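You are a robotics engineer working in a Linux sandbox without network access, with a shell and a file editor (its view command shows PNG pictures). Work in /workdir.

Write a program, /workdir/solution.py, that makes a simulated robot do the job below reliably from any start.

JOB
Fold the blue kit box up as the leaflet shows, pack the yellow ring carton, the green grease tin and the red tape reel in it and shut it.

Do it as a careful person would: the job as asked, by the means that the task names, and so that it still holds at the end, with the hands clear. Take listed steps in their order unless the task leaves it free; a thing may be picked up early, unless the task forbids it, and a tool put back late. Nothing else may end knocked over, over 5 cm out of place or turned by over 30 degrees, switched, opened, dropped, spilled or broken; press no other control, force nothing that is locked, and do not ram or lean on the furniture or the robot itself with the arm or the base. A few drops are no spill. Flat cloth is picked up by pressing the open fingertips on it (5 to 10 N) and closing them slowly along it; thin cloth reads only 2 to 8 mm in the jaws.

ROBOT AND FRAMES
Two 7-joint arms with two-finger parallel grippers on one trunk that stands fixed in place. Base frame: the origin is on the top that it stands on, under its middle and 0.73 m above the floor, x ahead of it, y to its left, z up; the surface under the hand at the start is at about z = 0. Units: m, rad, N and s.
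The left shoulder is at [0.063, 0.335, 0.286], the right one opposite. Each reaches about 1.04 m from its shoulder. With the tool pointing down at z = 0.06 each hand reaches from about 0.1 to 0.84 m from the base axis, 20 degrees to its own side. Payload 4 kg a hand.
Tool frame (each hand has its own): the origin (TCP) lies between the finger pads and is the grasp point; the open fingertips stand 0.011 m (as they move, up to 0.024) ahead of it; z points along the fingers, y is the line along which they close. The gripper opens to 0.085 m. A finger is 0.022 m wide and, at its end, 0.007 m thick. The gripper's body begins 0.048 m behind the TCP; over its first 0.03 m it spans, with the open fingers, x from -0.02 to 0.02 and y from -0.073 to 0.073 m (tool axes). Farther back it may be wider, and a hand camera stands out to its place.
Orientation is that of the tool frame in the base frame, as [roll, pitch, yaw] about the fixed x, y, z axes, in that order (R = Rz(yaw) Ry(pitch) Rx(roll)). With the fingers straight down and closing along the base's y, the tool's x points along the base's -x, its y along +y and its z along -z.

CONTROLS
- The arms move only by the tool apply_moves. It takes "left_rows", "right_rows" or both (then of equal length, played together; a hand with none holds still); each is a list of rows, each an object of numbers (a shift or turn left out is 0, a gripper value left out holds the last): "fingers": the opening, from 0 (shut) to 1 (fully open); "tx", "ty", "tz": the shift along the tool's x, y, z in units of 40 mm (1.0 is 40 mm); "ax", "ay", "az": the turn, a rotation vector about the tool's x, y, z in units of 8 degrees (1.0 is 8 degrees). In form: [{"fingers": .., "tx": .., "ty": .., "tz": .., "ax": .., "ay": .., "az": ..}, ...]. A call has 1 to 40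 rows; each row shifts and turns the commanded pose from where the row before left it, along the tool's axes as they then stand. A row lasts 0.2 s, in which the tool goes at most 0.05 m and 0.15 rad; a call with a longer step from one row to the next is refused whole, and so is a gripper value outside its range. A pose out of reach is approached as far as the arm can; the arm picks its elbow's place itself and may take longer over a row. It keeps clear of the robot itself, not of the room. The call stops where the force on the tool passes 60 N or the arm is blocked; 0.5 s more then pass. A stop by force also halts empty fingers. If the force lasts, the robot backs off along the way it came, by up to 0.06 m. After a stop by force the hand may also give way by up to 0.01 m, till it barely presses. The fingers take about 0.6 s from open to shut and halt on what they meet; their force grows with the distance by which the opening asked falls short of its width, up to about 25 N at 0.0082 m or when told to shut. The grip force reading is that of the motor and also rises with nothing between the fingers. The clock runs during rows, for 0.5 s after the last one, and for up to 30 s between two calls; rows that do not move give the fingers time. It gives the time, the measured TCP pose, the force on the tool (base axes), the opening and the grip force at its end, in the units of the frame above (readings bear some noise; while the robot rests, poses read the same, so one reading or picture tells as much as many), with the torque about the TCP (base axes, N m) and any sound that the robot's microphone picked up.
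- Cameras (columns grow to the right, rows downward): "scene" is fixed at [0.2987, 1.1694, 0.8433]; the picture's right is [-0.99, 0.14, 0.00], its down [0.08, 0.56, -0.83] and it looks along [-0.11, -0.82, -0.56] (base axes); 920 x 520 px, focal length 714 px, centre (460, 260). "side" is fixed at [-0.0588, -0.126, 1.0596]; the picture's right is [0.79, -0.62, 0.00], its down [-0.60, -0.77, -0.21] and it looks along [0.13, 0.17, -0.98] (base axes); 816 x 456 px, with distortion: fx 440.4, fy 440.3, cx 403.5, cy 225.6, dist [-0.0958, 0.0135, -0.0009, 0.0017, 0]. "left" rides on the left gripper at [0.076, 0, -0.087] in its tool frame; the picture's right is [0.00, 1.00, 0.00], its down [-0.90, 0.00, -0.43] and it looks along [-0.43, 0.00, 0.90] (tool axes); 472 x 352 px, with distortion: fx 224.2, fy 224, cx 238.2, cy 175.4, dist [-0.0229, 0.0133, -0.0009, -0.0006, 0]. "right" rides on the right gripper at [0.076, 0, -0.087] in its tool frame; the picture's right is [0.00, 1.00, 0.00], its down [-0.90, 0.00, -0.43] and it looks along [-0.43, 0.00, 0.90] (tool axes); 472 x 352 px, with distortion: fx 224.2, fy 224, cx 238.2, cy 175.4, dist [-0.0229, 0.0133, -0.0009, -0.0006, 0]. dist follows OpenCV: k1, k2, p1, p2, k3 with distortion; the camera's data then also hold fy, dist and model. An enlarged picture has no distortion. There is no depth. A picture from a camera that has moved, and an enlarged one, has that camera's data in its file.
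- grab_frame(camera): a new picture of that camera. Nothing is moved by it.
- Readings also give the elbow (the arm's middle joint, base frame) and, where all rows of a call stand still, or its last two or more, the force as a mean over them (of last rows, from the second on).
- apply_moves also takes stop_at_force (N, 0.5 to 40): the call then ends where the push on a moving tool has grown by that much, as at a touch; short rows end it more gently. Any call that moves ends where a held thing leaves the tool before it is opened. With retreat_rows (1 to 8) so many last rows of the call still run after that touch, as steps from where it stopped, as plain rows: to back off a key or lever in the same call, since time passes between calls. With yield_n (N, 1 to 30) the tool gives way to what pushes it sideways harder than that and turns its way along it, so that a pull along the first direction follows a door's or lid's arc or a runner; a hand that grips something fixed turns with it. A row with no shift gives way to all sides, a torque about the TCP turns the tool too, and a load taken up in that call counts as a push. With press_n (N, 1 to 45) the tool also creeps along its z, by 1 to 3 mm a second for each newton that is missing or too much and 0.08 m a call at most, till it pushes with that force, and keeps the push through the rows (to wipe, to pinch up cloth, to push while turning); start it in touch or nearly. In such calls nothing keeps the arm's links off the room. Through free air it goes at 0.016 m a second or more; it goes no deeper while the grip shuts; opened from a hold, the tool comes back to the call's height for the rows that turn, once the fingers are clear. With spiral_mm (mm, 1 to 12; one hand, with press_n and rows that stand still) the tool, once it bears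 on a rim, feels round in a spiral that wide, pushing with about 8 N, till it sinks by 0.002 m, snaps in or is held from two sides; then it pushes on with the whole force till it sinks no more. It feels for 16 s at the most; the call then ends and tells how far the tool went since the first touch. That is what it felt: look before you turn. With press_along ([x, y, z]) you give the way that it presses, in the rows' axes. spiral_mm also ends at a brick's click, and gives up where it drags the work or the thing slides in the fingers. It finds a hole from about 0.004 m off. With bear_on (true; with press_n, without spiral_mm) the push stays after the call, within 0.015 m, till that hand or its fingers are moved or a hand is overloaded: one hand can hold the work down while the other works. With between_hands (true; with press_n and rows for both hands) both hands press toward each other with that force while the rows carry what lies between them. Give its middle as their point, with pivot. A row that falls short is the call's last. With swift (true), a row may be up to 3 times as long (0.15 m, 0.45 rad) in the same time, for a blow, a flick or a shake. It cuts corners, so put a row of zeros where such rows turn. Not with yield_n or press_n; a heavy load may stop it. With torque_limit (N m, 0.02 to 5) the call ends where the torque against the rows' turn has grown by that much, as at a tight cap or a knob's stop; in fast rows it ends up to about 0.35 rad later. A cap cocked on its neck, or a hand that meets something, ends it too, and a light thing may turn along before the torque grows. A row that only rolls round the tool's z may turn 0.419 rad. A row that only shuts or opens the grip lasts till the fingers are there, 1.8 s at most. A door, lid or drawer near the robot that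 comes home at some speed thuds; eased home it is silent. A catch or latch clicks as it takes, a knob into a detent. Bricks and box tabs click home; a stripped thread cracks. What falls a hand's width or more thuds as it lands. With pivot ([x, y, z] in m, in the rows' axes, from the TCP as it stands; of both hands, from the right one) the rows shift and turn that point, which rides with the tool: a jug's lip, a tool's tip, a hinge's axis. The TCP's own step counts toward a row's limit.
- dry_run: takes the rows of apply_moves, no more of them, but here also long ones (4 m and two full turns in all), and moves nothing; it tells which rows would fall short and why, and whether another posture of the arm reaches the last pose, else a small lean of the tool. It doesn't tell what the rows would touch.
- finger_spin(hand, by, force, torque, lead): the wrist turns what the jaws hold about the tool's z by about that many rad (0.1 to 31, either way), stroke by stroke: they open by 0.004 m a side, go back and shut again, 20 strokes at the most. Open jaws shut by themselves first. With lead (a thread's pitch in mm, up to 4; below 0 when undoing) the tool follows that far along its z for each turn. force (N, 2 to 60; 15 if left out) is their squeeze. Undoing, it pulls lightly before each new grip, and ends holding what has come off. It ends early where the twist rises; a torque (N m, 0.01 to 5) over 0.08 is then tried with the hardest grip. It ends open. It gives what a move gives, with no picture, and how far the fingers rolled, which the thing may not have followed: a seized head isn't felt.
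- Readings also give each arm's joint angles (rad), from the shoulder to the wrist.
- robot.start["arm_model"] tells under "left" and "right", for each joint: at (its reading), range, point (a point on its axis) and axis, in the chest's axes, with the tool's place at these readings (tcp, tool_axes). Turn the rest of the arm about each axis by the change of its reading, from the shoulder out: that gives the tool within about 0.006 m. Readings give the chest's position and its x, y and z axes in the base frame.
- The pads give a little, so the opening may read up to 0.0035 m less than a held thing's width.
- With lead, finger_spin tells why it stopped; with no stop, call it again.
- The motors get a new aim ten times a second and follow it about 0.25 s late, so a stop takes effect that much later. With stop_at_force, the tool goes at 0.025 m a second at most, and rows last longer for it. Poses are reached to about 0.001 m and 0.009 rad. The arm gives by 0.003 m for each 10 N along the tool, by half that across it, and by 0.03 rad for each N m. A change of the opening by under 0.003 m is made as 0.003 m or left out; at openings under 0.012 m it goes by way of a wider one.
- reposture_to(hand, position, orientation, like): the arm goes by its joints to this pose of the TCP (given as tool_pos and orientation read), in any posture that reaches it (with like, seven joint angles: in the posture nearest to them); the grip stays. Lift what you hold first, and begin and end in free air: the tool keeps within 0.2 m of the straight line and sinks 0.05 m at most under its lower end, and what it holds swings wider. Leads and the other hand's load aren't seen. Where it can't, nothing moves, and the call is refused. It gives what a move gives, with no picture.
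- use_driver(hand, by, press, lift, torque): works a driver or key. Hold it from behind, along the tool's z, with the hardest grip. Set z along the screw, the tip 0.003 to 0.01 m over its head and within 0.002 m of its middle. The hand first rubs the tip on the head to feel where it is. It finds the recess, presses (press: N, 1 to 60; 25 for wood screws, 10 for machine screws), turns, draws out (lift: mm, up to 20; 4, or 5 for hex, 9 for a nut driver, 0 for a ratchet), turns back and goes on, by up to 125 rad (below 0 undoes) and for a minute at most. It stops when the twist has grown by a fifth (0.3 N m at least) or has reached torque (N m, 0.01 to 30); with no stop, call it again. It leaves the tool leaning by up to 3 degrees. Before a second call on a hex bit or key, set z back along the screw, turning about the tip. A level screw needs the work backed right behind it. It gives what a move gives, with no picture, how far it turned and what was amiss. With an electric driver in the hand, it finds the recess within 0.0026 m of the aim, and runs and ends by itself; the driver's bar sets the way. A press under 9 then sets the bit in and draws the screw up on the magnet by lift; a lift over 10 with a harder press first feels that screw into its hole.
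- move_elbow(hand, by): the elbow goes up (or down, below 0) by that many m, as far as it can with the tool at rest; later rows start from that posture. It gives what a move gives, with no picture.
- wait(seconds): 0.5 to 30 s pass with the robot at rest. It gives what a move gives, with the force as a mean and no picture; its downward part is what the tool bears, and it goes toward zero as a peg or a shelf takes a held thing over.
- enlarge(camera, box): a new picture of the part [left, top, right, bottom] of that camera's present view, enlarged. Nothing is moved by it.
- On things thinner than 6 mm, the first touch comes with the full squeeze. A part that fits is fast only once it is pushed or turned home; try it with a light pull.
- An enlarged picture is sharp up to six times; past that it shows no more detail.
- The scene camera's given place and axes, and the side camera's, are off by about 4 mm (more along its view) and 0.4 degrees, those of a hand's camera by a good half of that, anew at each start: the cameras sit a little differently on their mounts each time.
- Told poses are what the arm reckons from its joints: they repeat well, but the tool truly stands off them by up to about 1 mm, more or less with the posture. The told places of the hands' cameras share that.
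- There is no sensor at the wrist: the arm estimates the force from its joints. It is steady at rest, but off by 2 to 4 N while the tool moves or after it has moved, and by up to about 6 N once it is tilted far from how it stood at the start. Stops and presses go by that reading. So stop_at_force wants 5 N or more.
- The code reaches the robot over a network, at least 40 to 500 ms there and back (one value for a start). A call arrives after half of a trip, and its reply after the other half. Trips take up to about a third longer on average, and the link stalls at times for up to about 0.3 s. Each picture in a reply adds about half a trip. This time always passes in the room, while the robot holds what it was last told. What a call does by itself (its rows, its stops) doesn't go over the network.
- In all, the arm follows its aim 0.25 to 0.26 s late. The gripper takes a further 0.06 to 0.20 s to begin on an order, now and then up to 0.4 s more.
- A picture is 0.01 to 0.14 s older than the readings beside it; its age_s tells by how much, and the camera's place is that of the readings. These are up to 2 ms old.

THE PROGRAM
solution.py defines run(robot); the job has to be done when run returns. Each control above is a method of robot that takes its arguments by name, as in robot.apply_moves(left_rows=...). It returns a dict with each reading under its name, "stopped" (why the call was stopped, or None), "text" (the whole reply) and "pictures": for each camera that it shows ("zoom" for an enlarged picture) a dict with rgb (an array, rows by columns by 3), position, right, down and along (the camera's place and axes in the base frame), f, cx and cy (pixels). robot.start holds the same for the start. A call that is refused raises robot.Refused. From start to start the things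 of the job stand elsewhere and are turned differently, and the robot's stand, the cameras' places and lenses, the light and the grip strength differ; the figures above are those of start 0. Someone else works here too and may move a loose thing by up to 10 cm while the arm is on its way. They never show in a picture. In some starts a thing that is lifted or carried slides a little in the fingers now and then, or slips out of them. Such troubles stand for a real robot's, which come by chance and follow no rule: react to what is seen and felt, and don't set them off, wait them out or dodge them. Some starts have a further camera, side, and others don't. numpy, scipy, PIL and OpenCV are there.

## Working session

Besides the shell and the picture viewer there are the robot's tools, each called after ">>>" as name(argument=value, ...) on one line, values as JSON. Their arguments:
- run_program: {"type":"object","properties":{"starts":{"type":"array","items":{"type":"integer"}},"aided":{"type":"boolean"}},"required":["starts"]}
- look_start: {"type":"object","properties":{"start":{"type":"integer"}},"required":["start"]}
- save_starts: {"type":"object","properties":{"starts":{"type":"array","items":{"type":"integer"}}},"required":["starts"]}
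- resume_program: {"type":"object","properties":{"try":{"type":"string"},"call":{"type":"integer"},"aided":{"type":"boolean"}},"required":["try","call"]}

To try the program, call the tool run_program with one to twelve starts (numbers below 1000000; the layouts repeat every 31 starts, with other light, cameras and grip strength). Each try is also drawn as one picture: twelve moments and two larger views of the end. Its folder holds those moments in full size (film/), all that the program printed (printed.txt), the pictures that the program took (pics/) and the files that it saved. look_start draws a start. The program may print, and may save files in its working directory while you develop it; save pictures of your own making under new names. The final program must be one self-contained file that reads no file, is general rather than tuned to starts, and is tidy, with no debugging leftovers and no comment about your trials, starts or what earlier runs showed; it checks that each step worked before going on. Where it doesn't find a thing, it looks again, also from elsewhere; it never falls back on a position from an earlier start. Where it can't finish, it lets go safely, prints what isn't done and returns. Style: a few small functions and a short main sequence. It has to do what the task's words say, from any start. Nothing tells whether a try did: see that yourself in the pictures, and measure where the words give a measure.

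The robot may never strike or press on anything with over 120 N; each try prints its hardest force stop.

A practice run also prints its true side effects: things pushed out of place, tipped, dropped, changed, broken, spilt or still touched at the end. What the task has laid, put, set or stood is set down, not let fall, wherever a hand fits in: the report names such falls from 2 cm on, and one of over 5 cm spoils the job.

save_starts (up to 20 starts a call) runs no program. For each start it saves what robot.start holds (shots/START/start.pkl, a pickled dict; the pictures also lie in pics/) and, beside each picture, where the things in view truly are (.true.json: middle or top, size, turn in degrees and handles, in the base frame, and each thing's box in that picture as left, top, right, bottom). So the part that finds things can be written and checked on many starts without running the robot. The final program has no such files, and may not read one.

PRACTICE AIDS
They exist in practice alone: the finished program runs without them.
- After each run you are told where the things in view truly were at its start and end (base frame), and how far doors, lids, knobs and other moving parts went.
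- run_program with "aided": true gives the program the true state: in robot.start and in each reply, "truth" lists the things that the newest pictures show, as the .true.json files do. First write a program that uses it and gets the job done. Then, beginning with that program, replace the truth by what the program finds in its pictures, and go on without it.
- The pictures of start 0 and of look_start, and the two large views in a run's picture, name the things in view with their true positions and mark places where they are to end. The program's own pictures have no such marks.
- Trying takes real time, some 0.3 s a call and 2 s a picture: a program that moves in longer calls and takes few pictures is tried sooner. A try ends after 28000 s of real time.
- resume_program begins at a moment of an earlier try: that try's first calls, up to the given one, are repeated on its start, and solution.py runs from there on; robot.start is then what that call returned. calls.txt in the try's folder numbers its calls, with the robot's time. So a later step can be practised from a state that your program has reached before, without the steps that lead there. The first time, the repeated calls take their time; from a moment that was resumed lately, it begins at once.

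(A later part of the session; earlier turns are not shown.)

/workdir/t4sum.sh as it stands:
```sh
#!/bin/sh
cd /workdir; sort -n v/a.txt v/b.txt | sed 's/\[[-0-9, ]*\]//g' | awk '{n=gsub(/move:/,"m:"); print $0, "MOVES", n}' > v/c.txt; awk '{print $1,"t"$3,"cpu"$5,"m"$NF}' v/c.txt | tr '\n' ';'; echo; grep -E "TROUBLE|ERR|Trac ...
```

```bash
cd /workdir && cp -r src src_bak9 && wc -l src/*.py && ./t4sum.sh 2>&1 | tail -40
```

```text
   328 src/a_geom.py
   421 src/b_vision.py
   519 src/c_motion.py
   429 src/d_jobs.py
    25 src/dev.py
   375 src/e_main.py
  2097 total
0 t502 cpu50 m3;1 t468 cpu38 m4;2 t603 cpu128 m10;3 t444 cpu25 m2;4 t500 cpu61 m7;5 t455 cpu30 m4;6 t506 cpu46 m4;7 t477 cpu42 m5;8 t498 cpu37 m6;9 t447 cpu29 m2;10 t623 cpu83 m9;11 t480 cpu39 m3;12 t440 cpu27 m2;13 t541 cpu49 m5;14 t488 cpu36 m6;15 t500 cpu40 m5;16 t465 cpu26 m3;17 t500 cpu35 m6;18 t487 cpu31 m3;19 t498 cpu33 m4;20 t469 cpu38 m7;21 t491 cpu36 m5;22 t449 cpu25 m2;23 t496 cpu28 m3;24 t530 cpu37 m5;25 t484 cpu49 m5;26 t619 cpu79 m9;27 t539 cpu56 m8;28 t523 cpu48 m4;29 t503 cpu38 m4;30 t483 cpu59 m7;
```

```bash
cd /workdir && cat src/e_main.py
```

```text
# ---------------------------------------------------------------- checking

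MOST_YIELD = 24
HINGE_GROUPS = [ROLLED, ["back wall", "lid"], *([name] for name in SIDES + EARS + WINGS + ["lid flap"])]


def locate_box(world, pictures, guess=None, unsure=(), hinges=False):
    """Bring the box up to date, and with hinges also those of them that don't look as expected."""
    guess, only_lid = world.box if guess is None else guess, hinges and world.tries["shut the lid"]
    fit = fit_lid(pictures, guess) if only_lid else fit_box(pictures, guess, unsure)
    for group in HINGE_GROUPS * (hinges and not only_lid):
        handled = any(world.tries[f"fold the {name}"] for name in (group[0], PANELS[group[0]].parent))
        amiss = any(fit.misses[name] > max(fit.hits[name], 6) for name in carried_by(group))
        if handled and amiss and fit.share > 0.3:
            other = fit_box(pictures, rough_angles(pictures, fit.values, group), group)
            fit = other if other.share > fit.share + 0.01 else fit
    if fit.share > 0.6:
        world.box = fit.values
        return fit


def locate_item(world, pictures, name, reach=130):
    """Bring an item up to date from the surest sighting within reach of where it was."""
    pose = world.item_pose(name)
    for seen in sightings(pictures, name):
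        distance = length(pose[:2, 3] - seen[:2])
        if distance < reach and seen.doubt < (11 if distance < 20 and reach < 50 else 5):
            old_yaw = bearing(pose[0, 0], pose[1, 0])
            pose = place(seen.x, seen.y, old_yaw + wrap(2 * (seen.yaw - old_yaw)) / 2 * (not ITEMS[name].round))
            world.put(name, pose)
            return True
    return False


def look_at(world, points, reach=400):
    """Pictures of these points from new places."""
    old = dict(world.arms.pose)

    def worth(tools):
        return sum(30 * in_view(tool, points, reach).mean(-1) - 4 * tool[:, :2, 0] @ old[side][:2, 0]
                   for side, tool in tools.items())

    return look_from(world, worth)


def run_over(world, name):
    """Whether the box now lies where an item was last seen, and so must have pushed it."""
    points = apply(world.frame, box_points(world.angles, 120))
    footprint = cv2.convexHull(np.float32(points[points[:, Z] < ITEM_HEIGHT, :2]))
    return cv2.pointPolygonTest(footprint, tuple(world.item_pose(name)[:2, 3]), True) > -10


def observe(world, expected=(), moved_to=None):
    """See what has become of the box, from other places too if the first look does not tell."""
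    world.expect(dict(expected), moved_to)
    pictures, wanted = world.pictures(), carried_by(list(expected)[:1] or ["base"])
    for reach in (130, 220, 350, 600):
        fit = locate_box(world, pictures, None, expected, True)
        if not fit:
            guess = rough_place(pictures + world.pictures(world.fixed_cameras), world.box, reach, reach / 3)
            fit = locate_box(world, pictures, guess, expected, True)
        if fit and (sum(fit.hits[name] for name in wanted) >= 8 or reach > 300):
            for name in set(world.items) - set(world.packed) - {world.held}:
                if not locate_item(world, pictures, name) and run_over(world, name):
                    find_item(world, name)
            return
        points = box_points(world.angles, 120, wanted if fit else PANELS)
        pictures = look_at(world, apply(world.frame if fit else place(*guess[:3]), points))
    raise Trouble("the box is not to be seen")


def look_afresh(world):
    """A glance tells where the hands may go; then they look at the whole box from new places."""
    locate_box(world, world.pictures(), hinges=True)
    look_at(world, apply(world.frame, box_points(world.angles, 120)))
    observe(world)


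def find_item(world, name):
    """Look for an item round where it was, and then farther afield."""
    for attempt in range(6):
        ring = lifted(COMPASS[::4] * (90 + 60 * max(attempt - 2, 0)) + world.item_pose(name)[:2, 3], 0)
        pictures = look_at(world, ring, 380 + 40 * attempt) if attempt else world.pictures()
        pictures += world.pictures(world.fixed_cameras * (attempt > 0))
        if locate_item(world, pictures, name, 160 + 200 * attempt):
            x, y, yaw = spot_of(inverse(world.frame) @ world.item_pose(name))
            if name not in world.packed and (abs(np.array([x, y])) < 70).all():
                world.packed.append(name)
                world.items[name] = x, y, yaw
            return
    raise Trouble(f"the {name} is not to be seen")


def still_there(world, frame):
    if not locate_box(world, world.pictures()):
        raise Trouble("the box is not as it was")
    distance, angle = apart(np.reshape(frame, (4, 4)), world.frame)
    if distance > 15 or angle > 5:
        raise Trouble("the box has moved")


def item_still_there(world, name):
    world.sought = name
    if not locate_item(world, world.pictures([HANDS[world.worker]]), name, 22):
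        raise Trouble(f"the {name} is not where it was")


def push_on(world, role, via, way, force, stiffness):
    """Go by these shifts in the box's frame, then on along way until the hand meets this force.

    Returns how far along way the hand was sent, and how far of that it gave way."""
    arms, side, axes = world.arms, world.worker * role, world.frame[:3, :3]
    start, depth, way = arms.pose[side], force / stiffness, axes @ way
    world.idle_force = arms.reading(side, "ft_force")
    steps = [Step({side: shift(*axes @ point) @ start}, {}, 6) for point in via]
    for tries_left in range(5, -1, -1):
        arms.play(steps + [Step({side: shift(*axes @ via[-1] + depth * way) @ start}, {}, 6)] * 2)
        steps, met = [], (world.idle_force - arms.reading(side, "ft_force")) @ way
        yielded = (arms.pose[side] - arms.measured(side))[:3, 3] @ way
        if met > (0.9 if tries_left else 0.6) * force or yielded > MOST_YIELD - 2:
            return depth, yielded
        depth += np.clip((force - met) * yielded / met, 1.5, min(MOST_YIELD - yielded, 6)) if met > 5 else 4
    raise Trouble("the card gives no resistance")


def bear_down(world, role, force):
    push_on(world, role, [(0, 0, CARD - NEAR)], (0, 0, -1), force, 5.5)


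def catch_edge(world, hinge, choice):
    """Run the pad along the table against a flat panel's edge, which also shows where that is.

    An arm that pushes toward its own shoulder tends to rise, so it is aimed a little down."""
    out, on_table = np.array([cos(hinge[2]), sin(hinge[2]), 0]), np.array([0, 0, -NEAR - 1.8])
    reach = (inverse(world.frame) @ (world.arms.pose[world.worker] - shoulder(world.worker)))[:2, 3]
    way = (0, 0, -max(0.2 * reach @ out[:2] / length(reach), -0.05)) - out
    depth, yielded = push_on(world, WORKER, [on_table, on_table - NEAR * out], way, 14, 2.4)
    beyond = np.clip(depth - yielded - 1, -5, 10)
    world.expect({}, world.frame @ shift(*-beyond * out))
    choice.squeeze, choice.sink = depth - beyond, 1.8 - depth * way[Z]


def note_give(world, choice):
    """How far the card has pushed the worker up, so that the next legs can make up for it."""
    arms = world.arms
    choice.sink = np.clip((arms.measured(world.worker) - arms.pose[world.worker])[Z, 3], 0, 10)


def edge_is_held(world, hinge):
    push = world.arms.reading(world.worker, "ft_force") - world.idle_force
    if push @ world.frame[:3, :3] @ (cos(hinge[2]), sin(hinge[2]), 0) < 3.5:
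        raise Trouble("the edge has slipped off the pad")


def lid_follows(world):
    world.lid_home = False
    if world.arms.reading(world.worker, "ft_force")[Z] > 20:
        raise Trouble("the lid does not go down")


def lid_stays(world):
    world.lid_home = True
    world.expect(dict(zip(LID, (87, 93, 86))))
    look_afresh(world)


def in_fingers(world, name):
    return -5.5 < world.arms.opening(world.worker) - ITEMS[name].width < 8


def take_hold(world, name):
    if not in_fingers(world, name):
        raise Trouble(f"the {name} is not in the fingers")
    world.held = name


def put_down(world, name, pose, packing):
    take_hold(world, name)
    world.held = None
    world.packed += [name] * packing
    world.put(name, world.frame @ pose)


def item_in_place(world, name):
    pictures = world.pictures()
    locate_box(world, pictures)
    if not locate_item(world, pictures, name, 30):
        pose = world.item_pose(name)
        world.packed = [other for other in world.packed if other != name]
        world.put(name, pose)
        raise Trouble(f"the {name} is not where it was put")
    world.sought = None


# ---------------------------------------------------------------- doing the work

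CONTENT, MOVING, PATIENCE, MOST_TROUBLE = 22, 8, 8, 20


def perform(world, job, choice):
    """Go through a job's legs. After each check they are laid out anew by what it showed."""
    arms, side = world.arms, int(choice.side[0, 0])
    world.worker = side
    world.tries[job.name] += 1
    travel(world, *starts(world, job, choice))
    legs, steps = job.legs(choice), []
    for index in range(len(legs)):
        leg = legs[index]
        if isinstance(leg, Leg) and leg.speed is not FREE_WAY:
            hand, poses = side * leg.role, world.frame @ leg.poses[0]
            own = [Step({hand: pose}, {hand: width}, leg.speed)
                   for pose, width in zip(poses, np.broadcast_to(leg.width, len(poses)))]
            if leg.force_limit:
                arms.play(steps, carrying=bool(world.held))
                arms.play(own, carrying=bool(world.held), stop_at_force=leg.force_limit)
            steps = [] if leg.force_limit else steps + own + own[-1:] * round(leg.pause / ROW_TIME)
            continue
        arms.play(steps, carrying=bool(world.held))
        arms.fell_short(35)
        steps = []
        if isinstance(leg, Leg):
            travel(world, {side * leg.role: world.frame @ leg.poses[0, 0]}, {})
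        else:
            leg(world)
            choice.frame = world.frame[None, None]
            legs = job.legs(choice)


def options(world, jobs, effort, dead_ends):
    """Jobs with ways to do them, the best first, here or at places that are not known as dead ends."""
    def shunning(job):
        return job._replace(taste=lambda p: job.taste(p) + 30 * sum(
            length(p.frame[..., :2, 3] - spot) < 70 for spot in dead_ends))

    found = [(job, plan(world, job, effort=effort)) for job in jobs]
    if not any(choice and choice.cost < CONTENT for _, choice in found):
        found += [(job, plan(world, shunning(job), NEAR_BY, effort + 1)) for job in jobs]
    if effort > 1 and not any(choice and choice.cost < 2 * CONTENT for _, choice in found):
        found += [(job, plan(world, shunning(job), ANYWHERE, effort + 2)) for job in jobs]
    return sorted((option for option in found if option[1]),
                  key=lambda option: option[1].cost + MOVING * hasattr(option[1], "dx"))


def first_step(world, job, choice):
    """What has to be moved, if anything, before a job can be done in the chosen way."""
    if not choice:
        return aside_job(world, job.held, world.frame[None])
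    if choice.in_the_way:
        return aside_job(world, choice.in_the_way[0], np.array([world.frame, choice.frame[0, 0]]))
    return carry_job(world, choice) if hasattr(choice, "dx") else None


def arrange(world, jobs):
    """One of the jobs and a way to do it, after moving the box or an item where that is needed."""
    dead_ends, hand_over = [], [(jobs[0], None)] * bool(jobs[0].held and not world.held)
    for effort in (1, 1, 2, 2, 3, 3, 4, 4):
        for job, choice in (options(world, jobs, effort, dead_ends) + hand_over)[:effort]:
            first = first_step(world, job, choice)
            if not first:
                return job, choice
            way = plan(world, first, effort=effort + 1)
            if way and not way.in_the_way:
                perform(world, first, way)
                break
            if hasattr(choice, "dx") and effort > 1:
                dead_ends.append(choice.frame[0, 0, :2, 3])
    raise Trouble(f"no way was found to {jobs[0].name}")


def let_go(world):
    """Let go of the card and take both hands up, the worker first."""
    arms = world.arms
    if world.held and not in_fingers(world, world.held):
        world.put(world.held, arms.pose[world.worker])
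        world.held = None
    for side in (world.worker, -world.worker):
        pose, width = arms.pose[side], arms.width[side]
        if side == world.worker and not world.held:
            width = min(max(width, arms.opening(side)) + 8, OPEN)
        with suppress(Trouble):
            arms.play([Step({}, {side: width}, FAST)] * 2
                      + [Step({side: shift(z=max(0, HOVER + 10 - pose[2, 3])) @ pose}, {}, 15)])


def recover(world):
    """After trouble: let go and look afresh."""
    let_go(world)
    look_afresh(world)
    if world.sought and not world.held:
        find_item(world, world.sought)
        world.sought = None


def lid_height(angles):
    return WALL_LENGTH * sin(angles["back wall"]) + LID_LENGTH * sin(angles["back wall"] + angles["lid"])


def walls_locked(world):
    """Whether the front wall stands rolled over, and both its tabs were heard or it was pressed again."""
    wall, top, inner = (world.angles[name] for name in ROLLED)
    heard = world.arms.clicks >= 2 or world.tries["fold the front wall"] > 2
    world.locked = world.locked or wall > 75 and top + inner > 150 and heard
    return world.locked


def lid_shut(world):
    """Whether the lid was felt to go all the way down, and is seen to have stayed there."""
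    return world.lid_home and world.angles["back wall"] + world.angles["lid"] > 174


def next_jobs(world):
    """The jobs that may come next in the leaflet's order, going by how the box now stands."""
    def short(names, angle):
        return [name for name in names if angles[name] < angle - 4 * min(world.tries[f"fold the {name}"], 3)]

    angles = world.angles
    if world.held:
        return [aside_job(world, world.held, world.frame[None])]
    if not walls_locked(world):
        return ([flap_job(world, name) for name in short(SIDES, 84)]
                or [ear_job(world, name) for name in short(EARS, 78)] or [front_job(world)])
    if lid_height(angles) < 48 and angles["lid"] < 45:
        return ([flap_job(world, name) for name in short(WINGS, 82)]
                or [flap_job(world, name) for name in short(["lid flap"], 40)] or [lift_job(world)])
    return ([pack_job(world, name) for name in ITEMS if name not in world.packed][:1]
            or ([] if lid_shut(world) else [close_job(world)]))


def work(world):
    """Do one job after another until none is left."""
    troubled, jobs = False, next_jobs(world)
    while world.tries["get past trouble"] < MOST_TROUBLE:
        try:
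            if troubled:
                recover(world)
            troubled, jobs = False, next_jobs(world)
            if not jobs:
                return
            if world.tries[jobs[0].name] >= PATIENCE:
                break
            perform(world, *arrange(world, jobs))
        except Trouble as trouble:
            print("Trouble:", str(trouble)[:110])
            world.tries["get past trouble"] += 1
            troubled = True
    raise Trouble(f"could not {jobs[0].name}")


def give_up(world, reason):
    """Lower what is still held until it bears on something, let go, and tell what is left."""
    arms, side = world.arms, world.worker
    if world.held:
        with suppress(Trouble):
            arms.play([Step({side: shift(z=22 - arms.pose[side][Z, 3]) @ arms.pose[side]}, {}, 5)],
                      carrying=True, stop_at_force=12)
        world.held = None
    let_go(world)
    left = (["folding the box"] * (not walls_locked(world))
            + [f"packing the {name}" for name in ITEMS if name not in world.packed]
            + ["shutting the lid"] * (not lid_shut(world)))
    print(f"Gave up ({reason}). Not done: {', '.join(left)}.")


def run(robot):
    world = World(robot)
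    try:
        survey(world)
        work(world)
    except (Trouble, robot.Refused) as reason:
        return give_up(world, reason)
    with suppress(Trouble):
        stand_back(world)
    print("The box is folded, packed and shut.")
```

```bash
cd /workdir && cat src/[a-e]_*.py > solution.py && python -m pyflakes solution.py; awk 'length>120' solution.py | wc -l; wc solution.py; cp solution.py final_v1.py; grep -n "truth\|open(\|pickle\|import" solution.py
```

```text
0
  2072  12677 102718 solution.py
6:import re
7:from collections import Counter, namedtuple
8:from contextlib import suppress
9:from functools import cached_property, partial
10:from types import SimpleNamespace
12:import cv2
13:import numpy as np
14:from scipy import ndimage
15:from scipy.optimize import least_squares
16:from scipy.spatial.transform import Rotation
python3.13: No module named pyflakes
```

>>> run_program(starts=[217,218,219,220,221,222,223,224,225,226,227,228], aided=false)

```text
start 217: the program ran to its end; ended at 911 s after 351 calls; force stops 0; side effects: none; picture: runs/126_start217/film.png
truly, at the start (base frame, m): blue kit box middle [0.215, 0.14, 0.002], turned -178.0 degrees; yellow ring carton middle [0.239, 0.406, 0.009], turned 128.0 degrees; blue kit box inside top [0.215, 0.138, 0.003], turned -178.0 degrees; green grease tin middle [0.045, -0.195, 0.009], turned 107.0 degrees; red tape reel middle [0.17, -0.266, 0.009], turned 55.0 degrees; leaflet middle [0.489, 0.033, 0.133], turned -87.0 degrees; blue kit box left lid wing middle [0.313, -0.057, 0.002], turned to 0.0 degrees (shut 90.0, open 0.0); blue kit box left back ear middle [0.319, 0.042, 0.002], turned to 0.0 degrees (shut 90.0, open 0.0); blue kit box lid middle [0.221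, -0.057, 0.002], turned to 0.0 degrees (shut 90.0, open 0.0); blue kit box lid flap middle [0.224, -0.149, 0.002], turned to 0.0 degrees (shut 90.0, open 0.0); blue kit box left side middle [0.316, 0.143, 0.002], turned to 0.0 degrees (shut 90.0, open 0.0); blue kit box back wall middle [0.218, 0.039, 0.002], turned to -0.0 degrees (shut 90.0, open 0.0); blue kit box left front ear middle [0.313, 0.245, 0.002], turned to 0.0 degrees (shut 90.0, open 0.0); blue kit box right lid wing middle [0.13, -0.063, 0.002], turned to 0.0 degrees (shut 90.0, open 0.0); blue kit box right back ear middle [0.118, 0.037, 0.002], turned to 0.0 degrees (shut 90.0, open 0.0); blue kit box inner wall middle [0.211, 0.287, 0.002], turned to 0.0 degrees (shut 90.0, open 0.0)
truly, at the end (base frame, m): blue kit box middle [0.288, 0.36, 0.002], turned 179.0 degrees; yellow ring carton middle [0.286, 0.32, 0.012], turned 179.0 degrees; blue kit box inside top [0.288, 0.358, 0.003], turned 179.0 degrees; green grease tin middle [0.303, 0.379, 0.012], turned -25.0 degrees; red tape reel middle [0.247, 0.391, 0.012], turned -97.0 degrees; blue kit box wall top middle [0.289, 0.438, 0.04], turned to 93.5 degrees (shut 90.0, open 0.0); blue kit box left front ear middle [0.347, 0.437, 0.021], turned to 89.5 degrees (shut 90.0, open 0.0); blue kit box lid flap middle [0.289, 0.43, 0.026], turned to 86.0 degrees (shut 90.0, open 0.0); blue kit box front wall middle [0.289, 0.441, 0.021], turned to 89.2 degrees (shut 90.0, open 0.0); blue kit box inner wall middle [0.289, 0.434, 0.021], turned to 85.4 degrees (shut 90.0, open 0.0); blue kit box right front ear middle [0.232, 0.439, 0.021], turned to 89.5 degrees (shut 90.0, open 0.0); blue kit box lid middle [0.288, 0.352, 0.041], turned to 93.1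 degrees (shut 90.0, open 0.0); blue kit box left lid wing middle [0.365, 0.354, 0.026], turned to 91.5 degrees (shut 90.0, open 0.0); blue kit box left side middle [0.37, 0.359, 0.021], turned to 89.5 degrees (shut 90.0, open 0.0); blue kit box right lid wing middle [0.213, 0.356, 0.026], turned to 96.1 degrees (shut 90.0, open 0.0); blue kit box right side middle [0.207, 0.36, 0.021], turned to 90.1 degrees (shut 90.0, open 0.0)
truly, parts that move: blue kit box left lid wing turns from 90 (shut) to 0 (open) degrees: 0 at the start, 0 to 159.3 on the way, 91.5 at the end; blue kit box left back ear turns from 90 (shut) to 0 (open) degrees: 0 at the start, -40.9 to 90.1 on the way, 89.2 at the end; blue kit box lid turns from 90 (shut) to 0 (open) degrees: 0 at the start, -0.5 to 93.1 on the way, 93.1 at the end; blue kit box lid flap turns from 90 (shut) to 0 (open) degrees: 0 at the start, 0 to 104.3 on the way, 86 at the end; blue kit box left side turns from 90 (shut) to 0 (open) degrees: 0 at the start, 0 to 145.9 on the way, 89.5 at the end; blue kit box back wall turns from 90 (shut) to 0 (open) degrees: -0 at the start, -0.2 to 90.7 on the way, 86.7 at the end; blue kit box left front ear turns from 90 (shut) to 0 (open) degrees: 0 at the start, -40.9 to 91.1 on the way, 89.5 at the end; blue kit box right lid wing turns from 90 (shut) to 0 (open) degrees: 0 at the start, 0 to 165.8 on the way, 96.1 at the end
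The box is folded, packed and shut.

start 218: the program ran to its end; ended at 774 s after 341 calls; force stops 0; side effects: none; picture: runs/126_start218/film.png
truly, at the start (base frame, m): blue kit box middle [0.257, -0.273, 0.002], turned -128.0 degrees; yellow ring carton middle [0.01, -0.135, 0.009], turned 41.0 degrees; blue kit box inside top [0.258, -0.274, 0.003], turned -128.0 degrees; green grease tin middle [0.52, -0.548, 0.009], turned 113.0 degrees; red tape reel middle [0.379, -0.621, 0.009], turned 129.0 degrees; blue kit box lid middle [0.412, -0.394, 0.002], turned to 0.0 degrees (shut 90.0, open 0.0); blue kit box lid flap middle [0.484, -0.45, 0.002], turned to 0.0 degrees (shut 90.0, open 0.0); blue kit box right lid wing middle [0.358, -0.468, 0.002], turned to 0.0 degrees (shut 90.0, open 0.0); leaflet middle [0.423, -0.084, 0.133], turned -49.0 degrees; blue kit box left lid wing middle [0.471, -0.323, 0.002], turned to 0.0 degrees (shut 90.0, open 0.0); blue kit box back wall middle [0.336, -0.335, 0.002], turned to -0.0 degrees (shut 90.0, open 0.0); blue kit box right back ear middle [0.274, -0.414, 0.002], turned to 0.0 degrees (shut 90.0, open 0.0); blue kit box left back ear middle [0.398, -0.255, 0.002], turned to 0.0 degrees (shut 90.0, open 0.0); blue kit box right side middle [0.194, -0.353, 0.002], turned to 0.0 degrees (shut 90.0, open 0.0); blue kit box left side middle [0.319, -0.193, 0.002], turned to 0.0 degrees (shut 90.0, open 0.0); blue kit box left front ear middle [0.238, -0.13, 0.002], turned to 0.0 degrees (shut 90.0, open 0.0)
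truly, at the end (base frame, m): blue kit box middle [0.316, -0.344, 0.002], turned -136.0 degrees; yellow ring carton middle [0.341, -0.375, 0.012], turned 44.0 degrees; blue kit box inside top [0.318, -0.345, 0.003], turned -136.0 degrees; green grease tin middle [0.315, -0.31, 0.012], turned 123.0 degrees; red tape reel middle [0.267, -0.356, 0.012], turned -66.0 degrees; blue kit box left back ear middle [0.414, -0.36, 0.021], turned to 89.2 degrees (shut 90.0, open 0.0); blue kit box lid middle [0.321, -0.349, 0.04], turned to 93.4 degrees (shut 90.0, open 0.0); blue kit box back wall middle [0.374, -0.404, 0.021], turned to 86.8 degrees (shut 90.0, open 0.0); blue kit box left lid wing middle [0.375, -0.295, 0.026], turned to 94.5 degrees (shut 90.0, open 0.0); blue kit box left side middle [0.376, -0.288, 0.021], turned to 89.5 degrees (shut 90.0, open 0.0); blue kit box right back ear middle [0.328, -0.442, 0.021], turned to 89.3 degrees (shut 90.0, open 0.0); blue kit box right lid wing middle [0.265, -0.4, 0.025], turned to 93.3 degrees (shut 90.0, open 0.0); blue kit box wall top middle [0.262, -0.287, 0.04], turned to 93.5 degrees (shut 90.0, open 0.0); leaflet middle [0.424, -0.078, 0.133], turned -48.0 degrees; blue kit box right side middle [0.258, -0.401, 0.021], turned to 89.9 degrees (shut 90.0, open 0.0); blue kit box lid flap middle [0.268, -0.293, 0.025], turned to 85.8 degrees (shut 90.0, open 0.0)
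truly, parts that move: blue kit box lid turns from 90 (shut) to 0 (open) degrees: 0 at the start, -0.5 to 93.4 on the way, 93.4 at the end; blue kit box lid flap turns from 90 (shut) to 0 (open) degrees: 0 at the start, 0 to 102.5 on the way, 85.8 at the end; blue kit box right lid wing turns from 90 (shut) to 0 (open) degrees: 0 at the start, 0 to 165.4 on the way, 93.3 at the end; blue kit box left lid wing turns from 90 (shut) to 0 (open) degrees: 0 at the start, 0 to 161.7 on the way, 94.5 at the end; blue kit box back wall turns from 90 (shut) to 0 (open) degrees: -0 at the start, -0.2 to 90.7 on the way, 86.8 at the end; blue kit box right back ear turns from 90 (shut) to 0 (open) degrees: 0 at the start, -43.1 to 90 on the way, 89.3 at the end; blue kit box left back ear turns from 90 (shut) to 0 (open) degrees: 0 at the start, -41.5 to 90.1 on the way, 89.2 at the end; blue kit box right side turns from 90 (shut) to 0 (open) degrees: 0 at the start, 0 to 151.3 on the way, 89.9 at the end
The box is folded, packed and shut.

start 219: the program ran to its end; ended at 1028 s after 460 calls; force stops 0; side effects: none; picture: runs/126_start219/film.png
truly, at the start (base frame, m): blue kit box middle [0.107, -0.17, 0.002], turned 164.0 degrees; yellow ring carton middle [0.179, 0.061, 0.009], turned -179.0 degrees; blue kit box inside top [0.107, -0.171, 0.003], turned 164.0 degrees; green grease tin middle [0.151, -0.65, 0.009], turned 105.0 degrees; red tape reel middle [0.276, -0.555, 0.009], turned -164.0 degrees; leaflet middle [0.437, -0.208, 0.133], turned -87.0 degrees; blue kit box left front ear middle [0.232, -0.098, 0.002], turned to 0.0 degrees (shut 90.0, open 0.0); blue kit box left lid wing middle [0.141, -0.387, 0.002], turned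 to 0.0 degrees (shut 90.0, open 0.0)
truly, at the end (base frame, m): blue kit box middle [0.298, 0.19, 0.002], turned 170.0 degrees; blue kit box inside top [0.297, 0.188, 0.003], turned 170.0 degrees; green grease tin middle [0.331, 0.205, 0.012], turned 82.0 degrees; red tape reel middle [0.27, 0.212, 0.012], turned -80.0 degrees; blue kit box wall top middle [0.312, 0.267, 0.04], turned to 94.1 degrees (shut 90.0, open 0.0); blue kit box lid flap middle [0.31, 0.259, 0.025], turned to 85.9 degrees (shut 90.0, open 0.0); white wheel adapter middle [0.245, 0.35, 0.03], turned -20.0 degrees; blue kit box front wall middle [0.313, 0.27, 0.021], turned to 89.3 degrees (shut 90.0, open 0.0); blue kit box left front ear middle [0.368, 0.256, 0.021], turned to 89.5 degrees (shut 90.0, open 0.0); blue kit box inner wall middle [0.311, 0.263, 0.021], turned to 84.9 degrees (shut 90.0, open 0.0); blue kit box right front ear middle [0.256, 0.277, 0.02], turned to 89.5 degrees (shut 90.0, open 0.0); blue kit box lid middle [0.296, 0.183, 0.04], turned to 93.2 degrees (shut 90.0, open 0.0); blue kit box left lid wing middle [0.371, 0.172, 0.026], turned to 96.3 degrees (shut 90.0, open 0.0); blue kit box left side middle [0.378, 0.175, 0.021], turned to 89.7 degrees (shut 90.0, open 0.0); blue kit box right lid wing middle [0.223, 0.199, 0.026], turned to 97.0 degrees (shut 90.0, open 0.0); blue kit box right side middle [0.218, 0.204, 0.021], turned to 91.9 degrees (shut 90.0, open 0.0)
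truly, parts that move: blue kit box left front ear turns from 90 (shut) to 0 (open) degrees: 0 at the start, -38.6 to 92.8 on the way, 89.5 at the end; blue kit box left lid wing turns from 90 (shut) to 0 (open) degrees: 0 at the start, 0 to 165.9 on the way, 96.3 at the end; blue kit box lid flap turns from 90 (shut) to 0 (open) degrees: 0 at the start, 0 to 106.4 on the way, 85.9 at the end; blue kit box lid turns from 90 (shut) to 0 (open) degrees: 0 at the start, -0.9 to 93.2 on the way, 93.2 at the end; blue kit box left back ear turns from 90 (shut) to 0 (open) degrees: 0 at the start, -38.6 to 90.1 on the way, 89.2 at the end; blue kit box right lid wing turns from 90 (shut) to 0 (open) degrees: 0 at the start, 0 to 166.4 on the way, 97 at the end; blue kit box back wall turns from 90 (shut) to 0 (open) degrees: -0 at the start, -0.2 to 90.6 on the way, 86.8 at the end; blue kit box right back ear turns from 90 (shut) to 0 (open) degrees: 0 at the start, -41.6 to 90 on the way, 89.4 at the end
Trouble: stopped in row 3 (left hand): the held thing left the tool; the commanded pose is now the measured one
Trouble: stopped in row 4 (left hand): the force on the tool changed by as much as was asked; the commanded pose now li
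The box is folded, packed and shut.

start 220: the program ran to its end; ended at 677 s after 346 calls; force stops 0; side effects: none; picture: runs/126_start220/film.png
truly, at the start (base frame, m): blue kit box middle [0.362, -0.31, 0.002], turned -130.0 degrees; yellow ring carton middle [-0.007, -0.235, 0.009], turned 156.0 degrees; blue kit box inside top [0.363, -0.311, 0.003], turned -130.0 degrees; green grease tin middle [0.348, -0.586, 0.009], turned -23.0 degrees; red tape reel middle [0.452, -0.605, 0.009], turned -134.0 degrees; leaflet middle [0.46, -0.005, 0.133], turned -42.0 degrees; blue kit box right lid wing middle [0.457, -0.508, 0.002], turned to 0.0 degrees (shut 90.0, open 0.0); blue kit box right back ear middle [0.375, -0.451, 0.002], turned to 0.0 degrees (shut 90.0, open 0.0); blue kit box lid flap middle [0.584, -0.494, 0.002], turned to 0.0 degrees (shut 90.0, open 0.0); blue kit box lid middle [0.513, -0.436, 0.002], turned to 0.0 degrees (shut 90.0, open 0.0); blue kit box back wall middle [0.44, -0.374, 0.002], turned to -0.0 degrees (shut 90.0, open 0.0); blue kit box right side middle [0.297, -0.387, 0.002], turned to 0.0 degrees (shut 90.0, open 0.0); blue kit box left lid wing middle [0.574, -0.367, 0.002], turned to 0.0 degrees (shut 90.0, open 0.0); blue kit box left side middle [0.427, -0.232, 0.002], turned to 0.0 degrees (shut 90.0, open 0.0); blue kit box left front ear middle [0.348, -0.166, 0.002], turned to 0.0 degrees (shut 90.0, open 0.0); blue kit box left back ear middle [0.504, -0.296, 0.002], turned to 0.0 degrees (shut 90.0, open 0.0)
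truly, at the end (base frame, m): blue kit box middle [0.289, -0.288, 0.002], turned -131.0 degrees; yellow ring carton middle [0.314, -0.315, 0.012], turned 49.0 degrees; blue kit box inside top [0.29, -0.289, 0.003], turned -131.0 degrees; green grease tin middle [0.29, -0.258, 0.012], turned 33.0 degrees; red tape reel middle [0.24, -0.3, 0.012], turned -72.0 degrees; leaflet middle [0.46, -0.005, 0.133], turned -42.0 degrees
truly, parts that move: blue kit box right lid wing turns from 90 (shut) to 0 (open) degrees: 0 at the start, 0 to 164.4 on the way, 94.3 at the end; blue kit box right back ear turns from 90 (shut) to 0 (open) degrees: 0 at the start, -42 to 90.1 on the way, 89.3 at the end; blue kit box lid flap turns from 90 (shut) to 0 (open) degrees: 0 at the start, 0 to 99.7 on the way, 86 at the end; blue kit box lid turns from 90 (shut) to 0 (open) degrees: 0 at the start, -0.6 to 93.1 on the way, 93.1 at the end; blue kit box back wall turns from 90 (shut) to 0 (open) degrees: -0 at the start, -0.2 to 90.7 on the way, 86.7 at the end; blue kit box right side turns from 90 (shut) to 0 (open) degrees: 0 at the start, 0 to 149 on the way, 90.8 at the end; blue kit box left lid wing turns from 90 (shut) to 0 (open) degrees: 0 at the start, 0 to 161.5 on the way, 93 at the end; blue kit box left side turns from 90 (shut) to 0 (open) degrees: 0 at the start, 0 to 144.6 on the way, 89.4 at the end
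The box is folded, packed and shut.

start 221: the program ran to its end; ended at 718 s after 340 calls; force stops 0; side effects: none; picture: runs/126_start221/film.png
truly, at the start (base frame, m): blue kit box middle [0.208, 0.163, 0.002], turned 149.0 degrees; yellow ring carton middle [0.288, 0.408, 0.009], turned -109.0 degrees; blue kit box inside top [0.207, 0.162, 0.003], turned 149.0 degrees; green grease tin middle [0.261, -0.333, 0.009], turned 90.0 degrees; red tape reel middle [0.042, -0.203, 0.009], turned -18.0 degrees; leaflet middle [0.502, 0.205, 0.133], turned -86.0 degrees; blue kit box left front ear middle [0.347, 0.199, 0.002], turned to 0.0 degrees (shut 90.0, open 0.0); blue kit box inner wall middle [0.283, 0.289, 0.002], turned to 0.0 degrees (shut 90.0, open 0.0); blue kit box wall top middle [0.271, 0.27, 0.002], turned to 0.0 degrees (shut 90.0, open 0.0); blue kit box front wall middle [0.26, 0.25, 0.002], turned to -0.0 degrees (shut 90.0, open 0.0); blue kit box left side middle [0.294, 0.111, 0.002], turned to 0.0 degrees (shut 90.0, open 0.0); blue kit box right front ear middle [0.174, 0.303, 0.002], turned to 0.0 degrees (shut 90.0, open 0.0); blue kit box left back ear middle [0.242, 0.025, 0.002], turned to 0.0 degrees (shut 90.0, open 0.0); blue kit box left lid wing middle [0.183, -0.055, 0.002], turned to 0.0 degrees (shut 90.0, open 0.0); blue kit box right side middle [0.121, 0.215, 0.002], turned to 0.0 degrees (shut 90.0, open 0.0)
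truly, at the end (base frame, m): blue kit box middle [0.303, 0.038, 0.002], turned -173.0 degrees; yellow ring carton middle [0.308, -0.003, 0.012], turned 7.0 degrees; blue kit box inside top [0.303, 0.036, 0.003], turned -173.0 degrees; green grease tin middle [0.323, 0.069, 0.012], turned -13.0 degrees; red tape reel middle [0.256, 0.062, 0.012], turned -116.0 degrees
truly, parts that move: blue kit box left front ear turns from 90 (shut) to 0 (open) degrees: 0 at the start, -35.3 to 93 on the way, 89.5 at the end; blue kit box inner wall turns from 90 (shut) to 0 (open) degrees: 0 at the start, 0 to 98.7 on the way, 85.6 at the end; blue kit box wall top turns from 90 (shut) to 0 (open) degrees: 0 at the start, 0 to 93.7 on the way, 93.3 at the end; blue kit box front wall turns from 90 (shut) to 0 (open) degrees: -0 at the start, -0 to 90.8 on the way, 89.2 at the end; blue kit box left side turns from 90 (shut) to 0 (open) degrees: 0 at the start, 0 to 145.4 on the way, 89.5 at the end; blue kit box right front ear turns from 90 (shut) to 0 (open) degrees: 0 at the start, -41.6 to 93 on the way, 89.5 at the end; blue kit box left back ear turns from 90 (shut) to 0 (open) degrees: 0 at the start, -35.3 to 90 on the way, 89.2 at the end; blue kit box left lid wing turns from 90 (shut) to 0 (open) degrees: 0 at the start, 0 to 165.7 on the way, 96.6 at the end
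The box is folded, packed and shut.

start 222: the program ran to its end; ended at 691 s after 357 calls; force stops 0; side effects: none; picture: runs/126_start222/film.png
truly, at the start (base frame, m): blue kit box middle [0.328, -0.334, 0.002], turned -166.0 degrees; yellow ring carton middle [0.131, -0.06, 0.009], turned 167.0 degrees; blue kit box inside top [0.328, -0.336, 0.003], turned -166.0 degrees; green grease tin middle [0.609, -0.382, 0.009], turned -56.0 degrees; red tape reel middle [0.568, -0.585, 0.009], turned -146.0 degrees; leaflet middle [0.443, -0.052, 0.133], turned -57.0 degrees; blue kit box lid middle [0.375, -0.526, 0.002], turned to 0.0 degrees (shut 90.0, open 0.0); blue kit box back wall middle [0.352, -0.433, 0.002], turned to -0.0 degrees (shut 90.0, open 0.0); blue kit box left lid wing middle [0.465, -0.506, 0.002], turned to 0.0 degrees (shut 90.0, open 0.0); blue kit box left back ear middle [0.45, -0.408, 0.002], turned to 0.0 degrees (shut 90.0, open 0.0); blue kit box right lid wing middle [0.286, -0.55, 0.002], turned to 0.0 degrees (shut 90.0, open 0.0); blue kit box right back ear middle [0.254, -0.456, 0.002], turned to 0.0 degrees (shut 90.0, open 0.0); blue kit box lid flap middle [0.397, -0.615, 0.002], turned to 0.0 degrees (shut 90.0, open 0.0); blue kit box left front ear middle [0.401, -0.211, 0.002], turned to 0.0 degrees (shut 90.0, open 0.0); blue kit box left side middle [0.426, -0.31, 0.002], turned to 0.0 degrees (shut 90.0, open 0.0); blue kit box right side middle [0.229, -0.359, 0.002], turned to 0.0 degrees (shut 90.0, open 0.0)
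truly, at the end (base frame, m): blue kit box middle [0.278, -0.283, 0.002], turned -137.0 degrees; yellow ring carton middle [0.306, -0.313, 0.012], turned -137.0 degrees; blue kit box inside top [0.279, -0.284, 0.003], turned -137.0 degrees; green grease tin middle [0.273, -0.245, 0.012], turned -80.0 degrees; red tape reel middle [0.231, -0.297, 0.012], turned -109.0 degrees; blue kit box back wall middle [0.334, -0.343, 0.021], turned to 86.8 degrees (shut 90.0, open 0.0); blue kit box left back ear middle [0.375, -0.299, 0.021], turned to 89.2 degrees (shut 90.0, open 0.0); blue kit box right back ear middle [0.288, -0.38, 0.021], turned to 89.3 degrees (shut 90.0, open 0.0); blue kit box lid middle [0.282, -0.288, 0.04], turned to 93.8 degrees (shut 90.0, open 0.0); blue kit box left lid wing middle [0.336, -0.234, 0.025], turned to 95.2 degrees (shut 90.0, open 0.0); blue kit box left side middle [0.337, -0.227, 0.021], turned to 89.6 degrees (shut 90.0, open 0.0); blue kit box right lid wing middle [0.225, -0.338, 0.025], turned to 91.6 degrees (shut 90.0, open 0.0); leaflet middle [0.443, -0.052, 0.133], turned -57.0 degrees; blue kit box right side middle [0.218, -0.338, 0.021], turned to 89.9 degrees (shut 90.0, open 0.0); blue kit box wall top middle [0.224, -0.225, 0.04], turned to 93.5 degrees (shut 90.0, open 0.0); blue kit box lid flap middle [0.23, -0.231, 0.024], turned to 85.5 degrees (shut 90.0, open 0.0)
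truly, parts that move: blue kit box lid turns from 90 (shut) to 0 (open) degrees: 0 at the start, -0.6 to 93.8 on the way, 93.8 at the end; blue kit box back wall turns from 90 (shut) to 0 (open) degrees: -0 at the start, -0.3 to 90.7 on the way, 86.8 at the end; blue kit box left lid wing turns from 90 (shut) to 0 (open) degrees: 0 at the start, 0 to 161 on the way, 95.2 at the end; blue kit box left back ear turns from 90 (shut) to 0 (open) degrees: 0 at the start, -35.9 to 90 on the way, 89.2 at the end; blue kit box right lid wing turns from 90 (shut) to 0 (open) degrees: 0 at the start, 0 to 166 on the way, 91.6 at the end; blue kit box right back ear turns from 90 (shut) to 0 (open) degrees: 0 at the start, -61.5 to 90.1 on the way, 89.3 at the end; blue kit box lid flap turns from 90 (shut) to 0 (open) degrees: 0 at the start, 0 to 105 on the way, 85.5 at the end; blue kit box left front ear turns from 90 (shut) to 0 (open) degrees: 0 at the start, -35.9 to 92.2 on the way, 89.5 at the end
The box is folded, packed and shut.

start 223: the program ran to its end; ended at 750 s after 348 calls; force stops 0; side effects: none; picture: runs/126_start223/film.png
truly, at the start (base frame, m): blue kit box middle [0.198, 0.189, 0.002], turned 170.0 degrees; yellow ring carton middle [0.278, 0.418, 0.009], turned -8.0 degrees; blue kit box inside top [0.198, 0.187, 0.003], turned 170.0 degrees; green grease tin middle [0.269, -0.265, 0.009], turned 58.0 degrees; red tape reel middle [0.139, -0.178, 0.009], turned 111.0 degrees; leaflet middle [0.508, 0.114, 0.133], turned -95.0 degrees; blue kit box left back ear middle [0.28, 0.072, 0.002], turned to 0.0 degrees (shut 90.0, open 0.0); blue kit box left lid wing middle [0.253, -0.024, 0.002], turned to 0.0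 degrees (shut 90.0, open 0.0); blue kit box left side middle [0.298, 0.171, 0.002], turned to 0.0 degrees (shut 90.0, open 0.0); blue kit box back wall middle [0.18, 0.089, 0.002], turned to -0.0 degrees (shut 90.0, open 0.0); blue kit box lid middle [0.163, -0.005, 0.002], turned to 0.0 degrees (shut 90.0, open 0.0); blue kit box left front ear middle [0.315, 0.272, 0.002], turned to 0.0 degrees (shut 90.0, open 0.0); blue kit box lid flap middle [0.147, -0.096, 0.002], turned to 0.0 degrees (shut 90.0, open 0.0); blue kit box front wall middle [0.216, 0.288, 0.002], turned to -0.0 degrees (shut 90.0, open 0.0); white wheel adapter middle [0.295, 0.7, 0.03], turned -20.0 degrees; blue kit box right back ear middle [0.081, 0.108, 0.002], turned to 0.0 degrees (shut 90.0, open 0.0)
truly, at the end (base frame, m): blue kit box middle [0.297, 0.139, 0.002], turned 176.0 degrees; yellow ring carton middle [0.293, 0.098, 0.012], turned -4.0 degrees; blue kit box inside top [0.296, 0.137, 0.003], turned 176.0 degrees; green grease tin middle [0.317, 0.16, 0.012], turned -24.0 degrees; red tape reel middle [0.257, 0.169, 0.012], turned -9.0 degrees; white wheel adapter middle [0.295, 0.7, 0.03], turned -20.0 degrees
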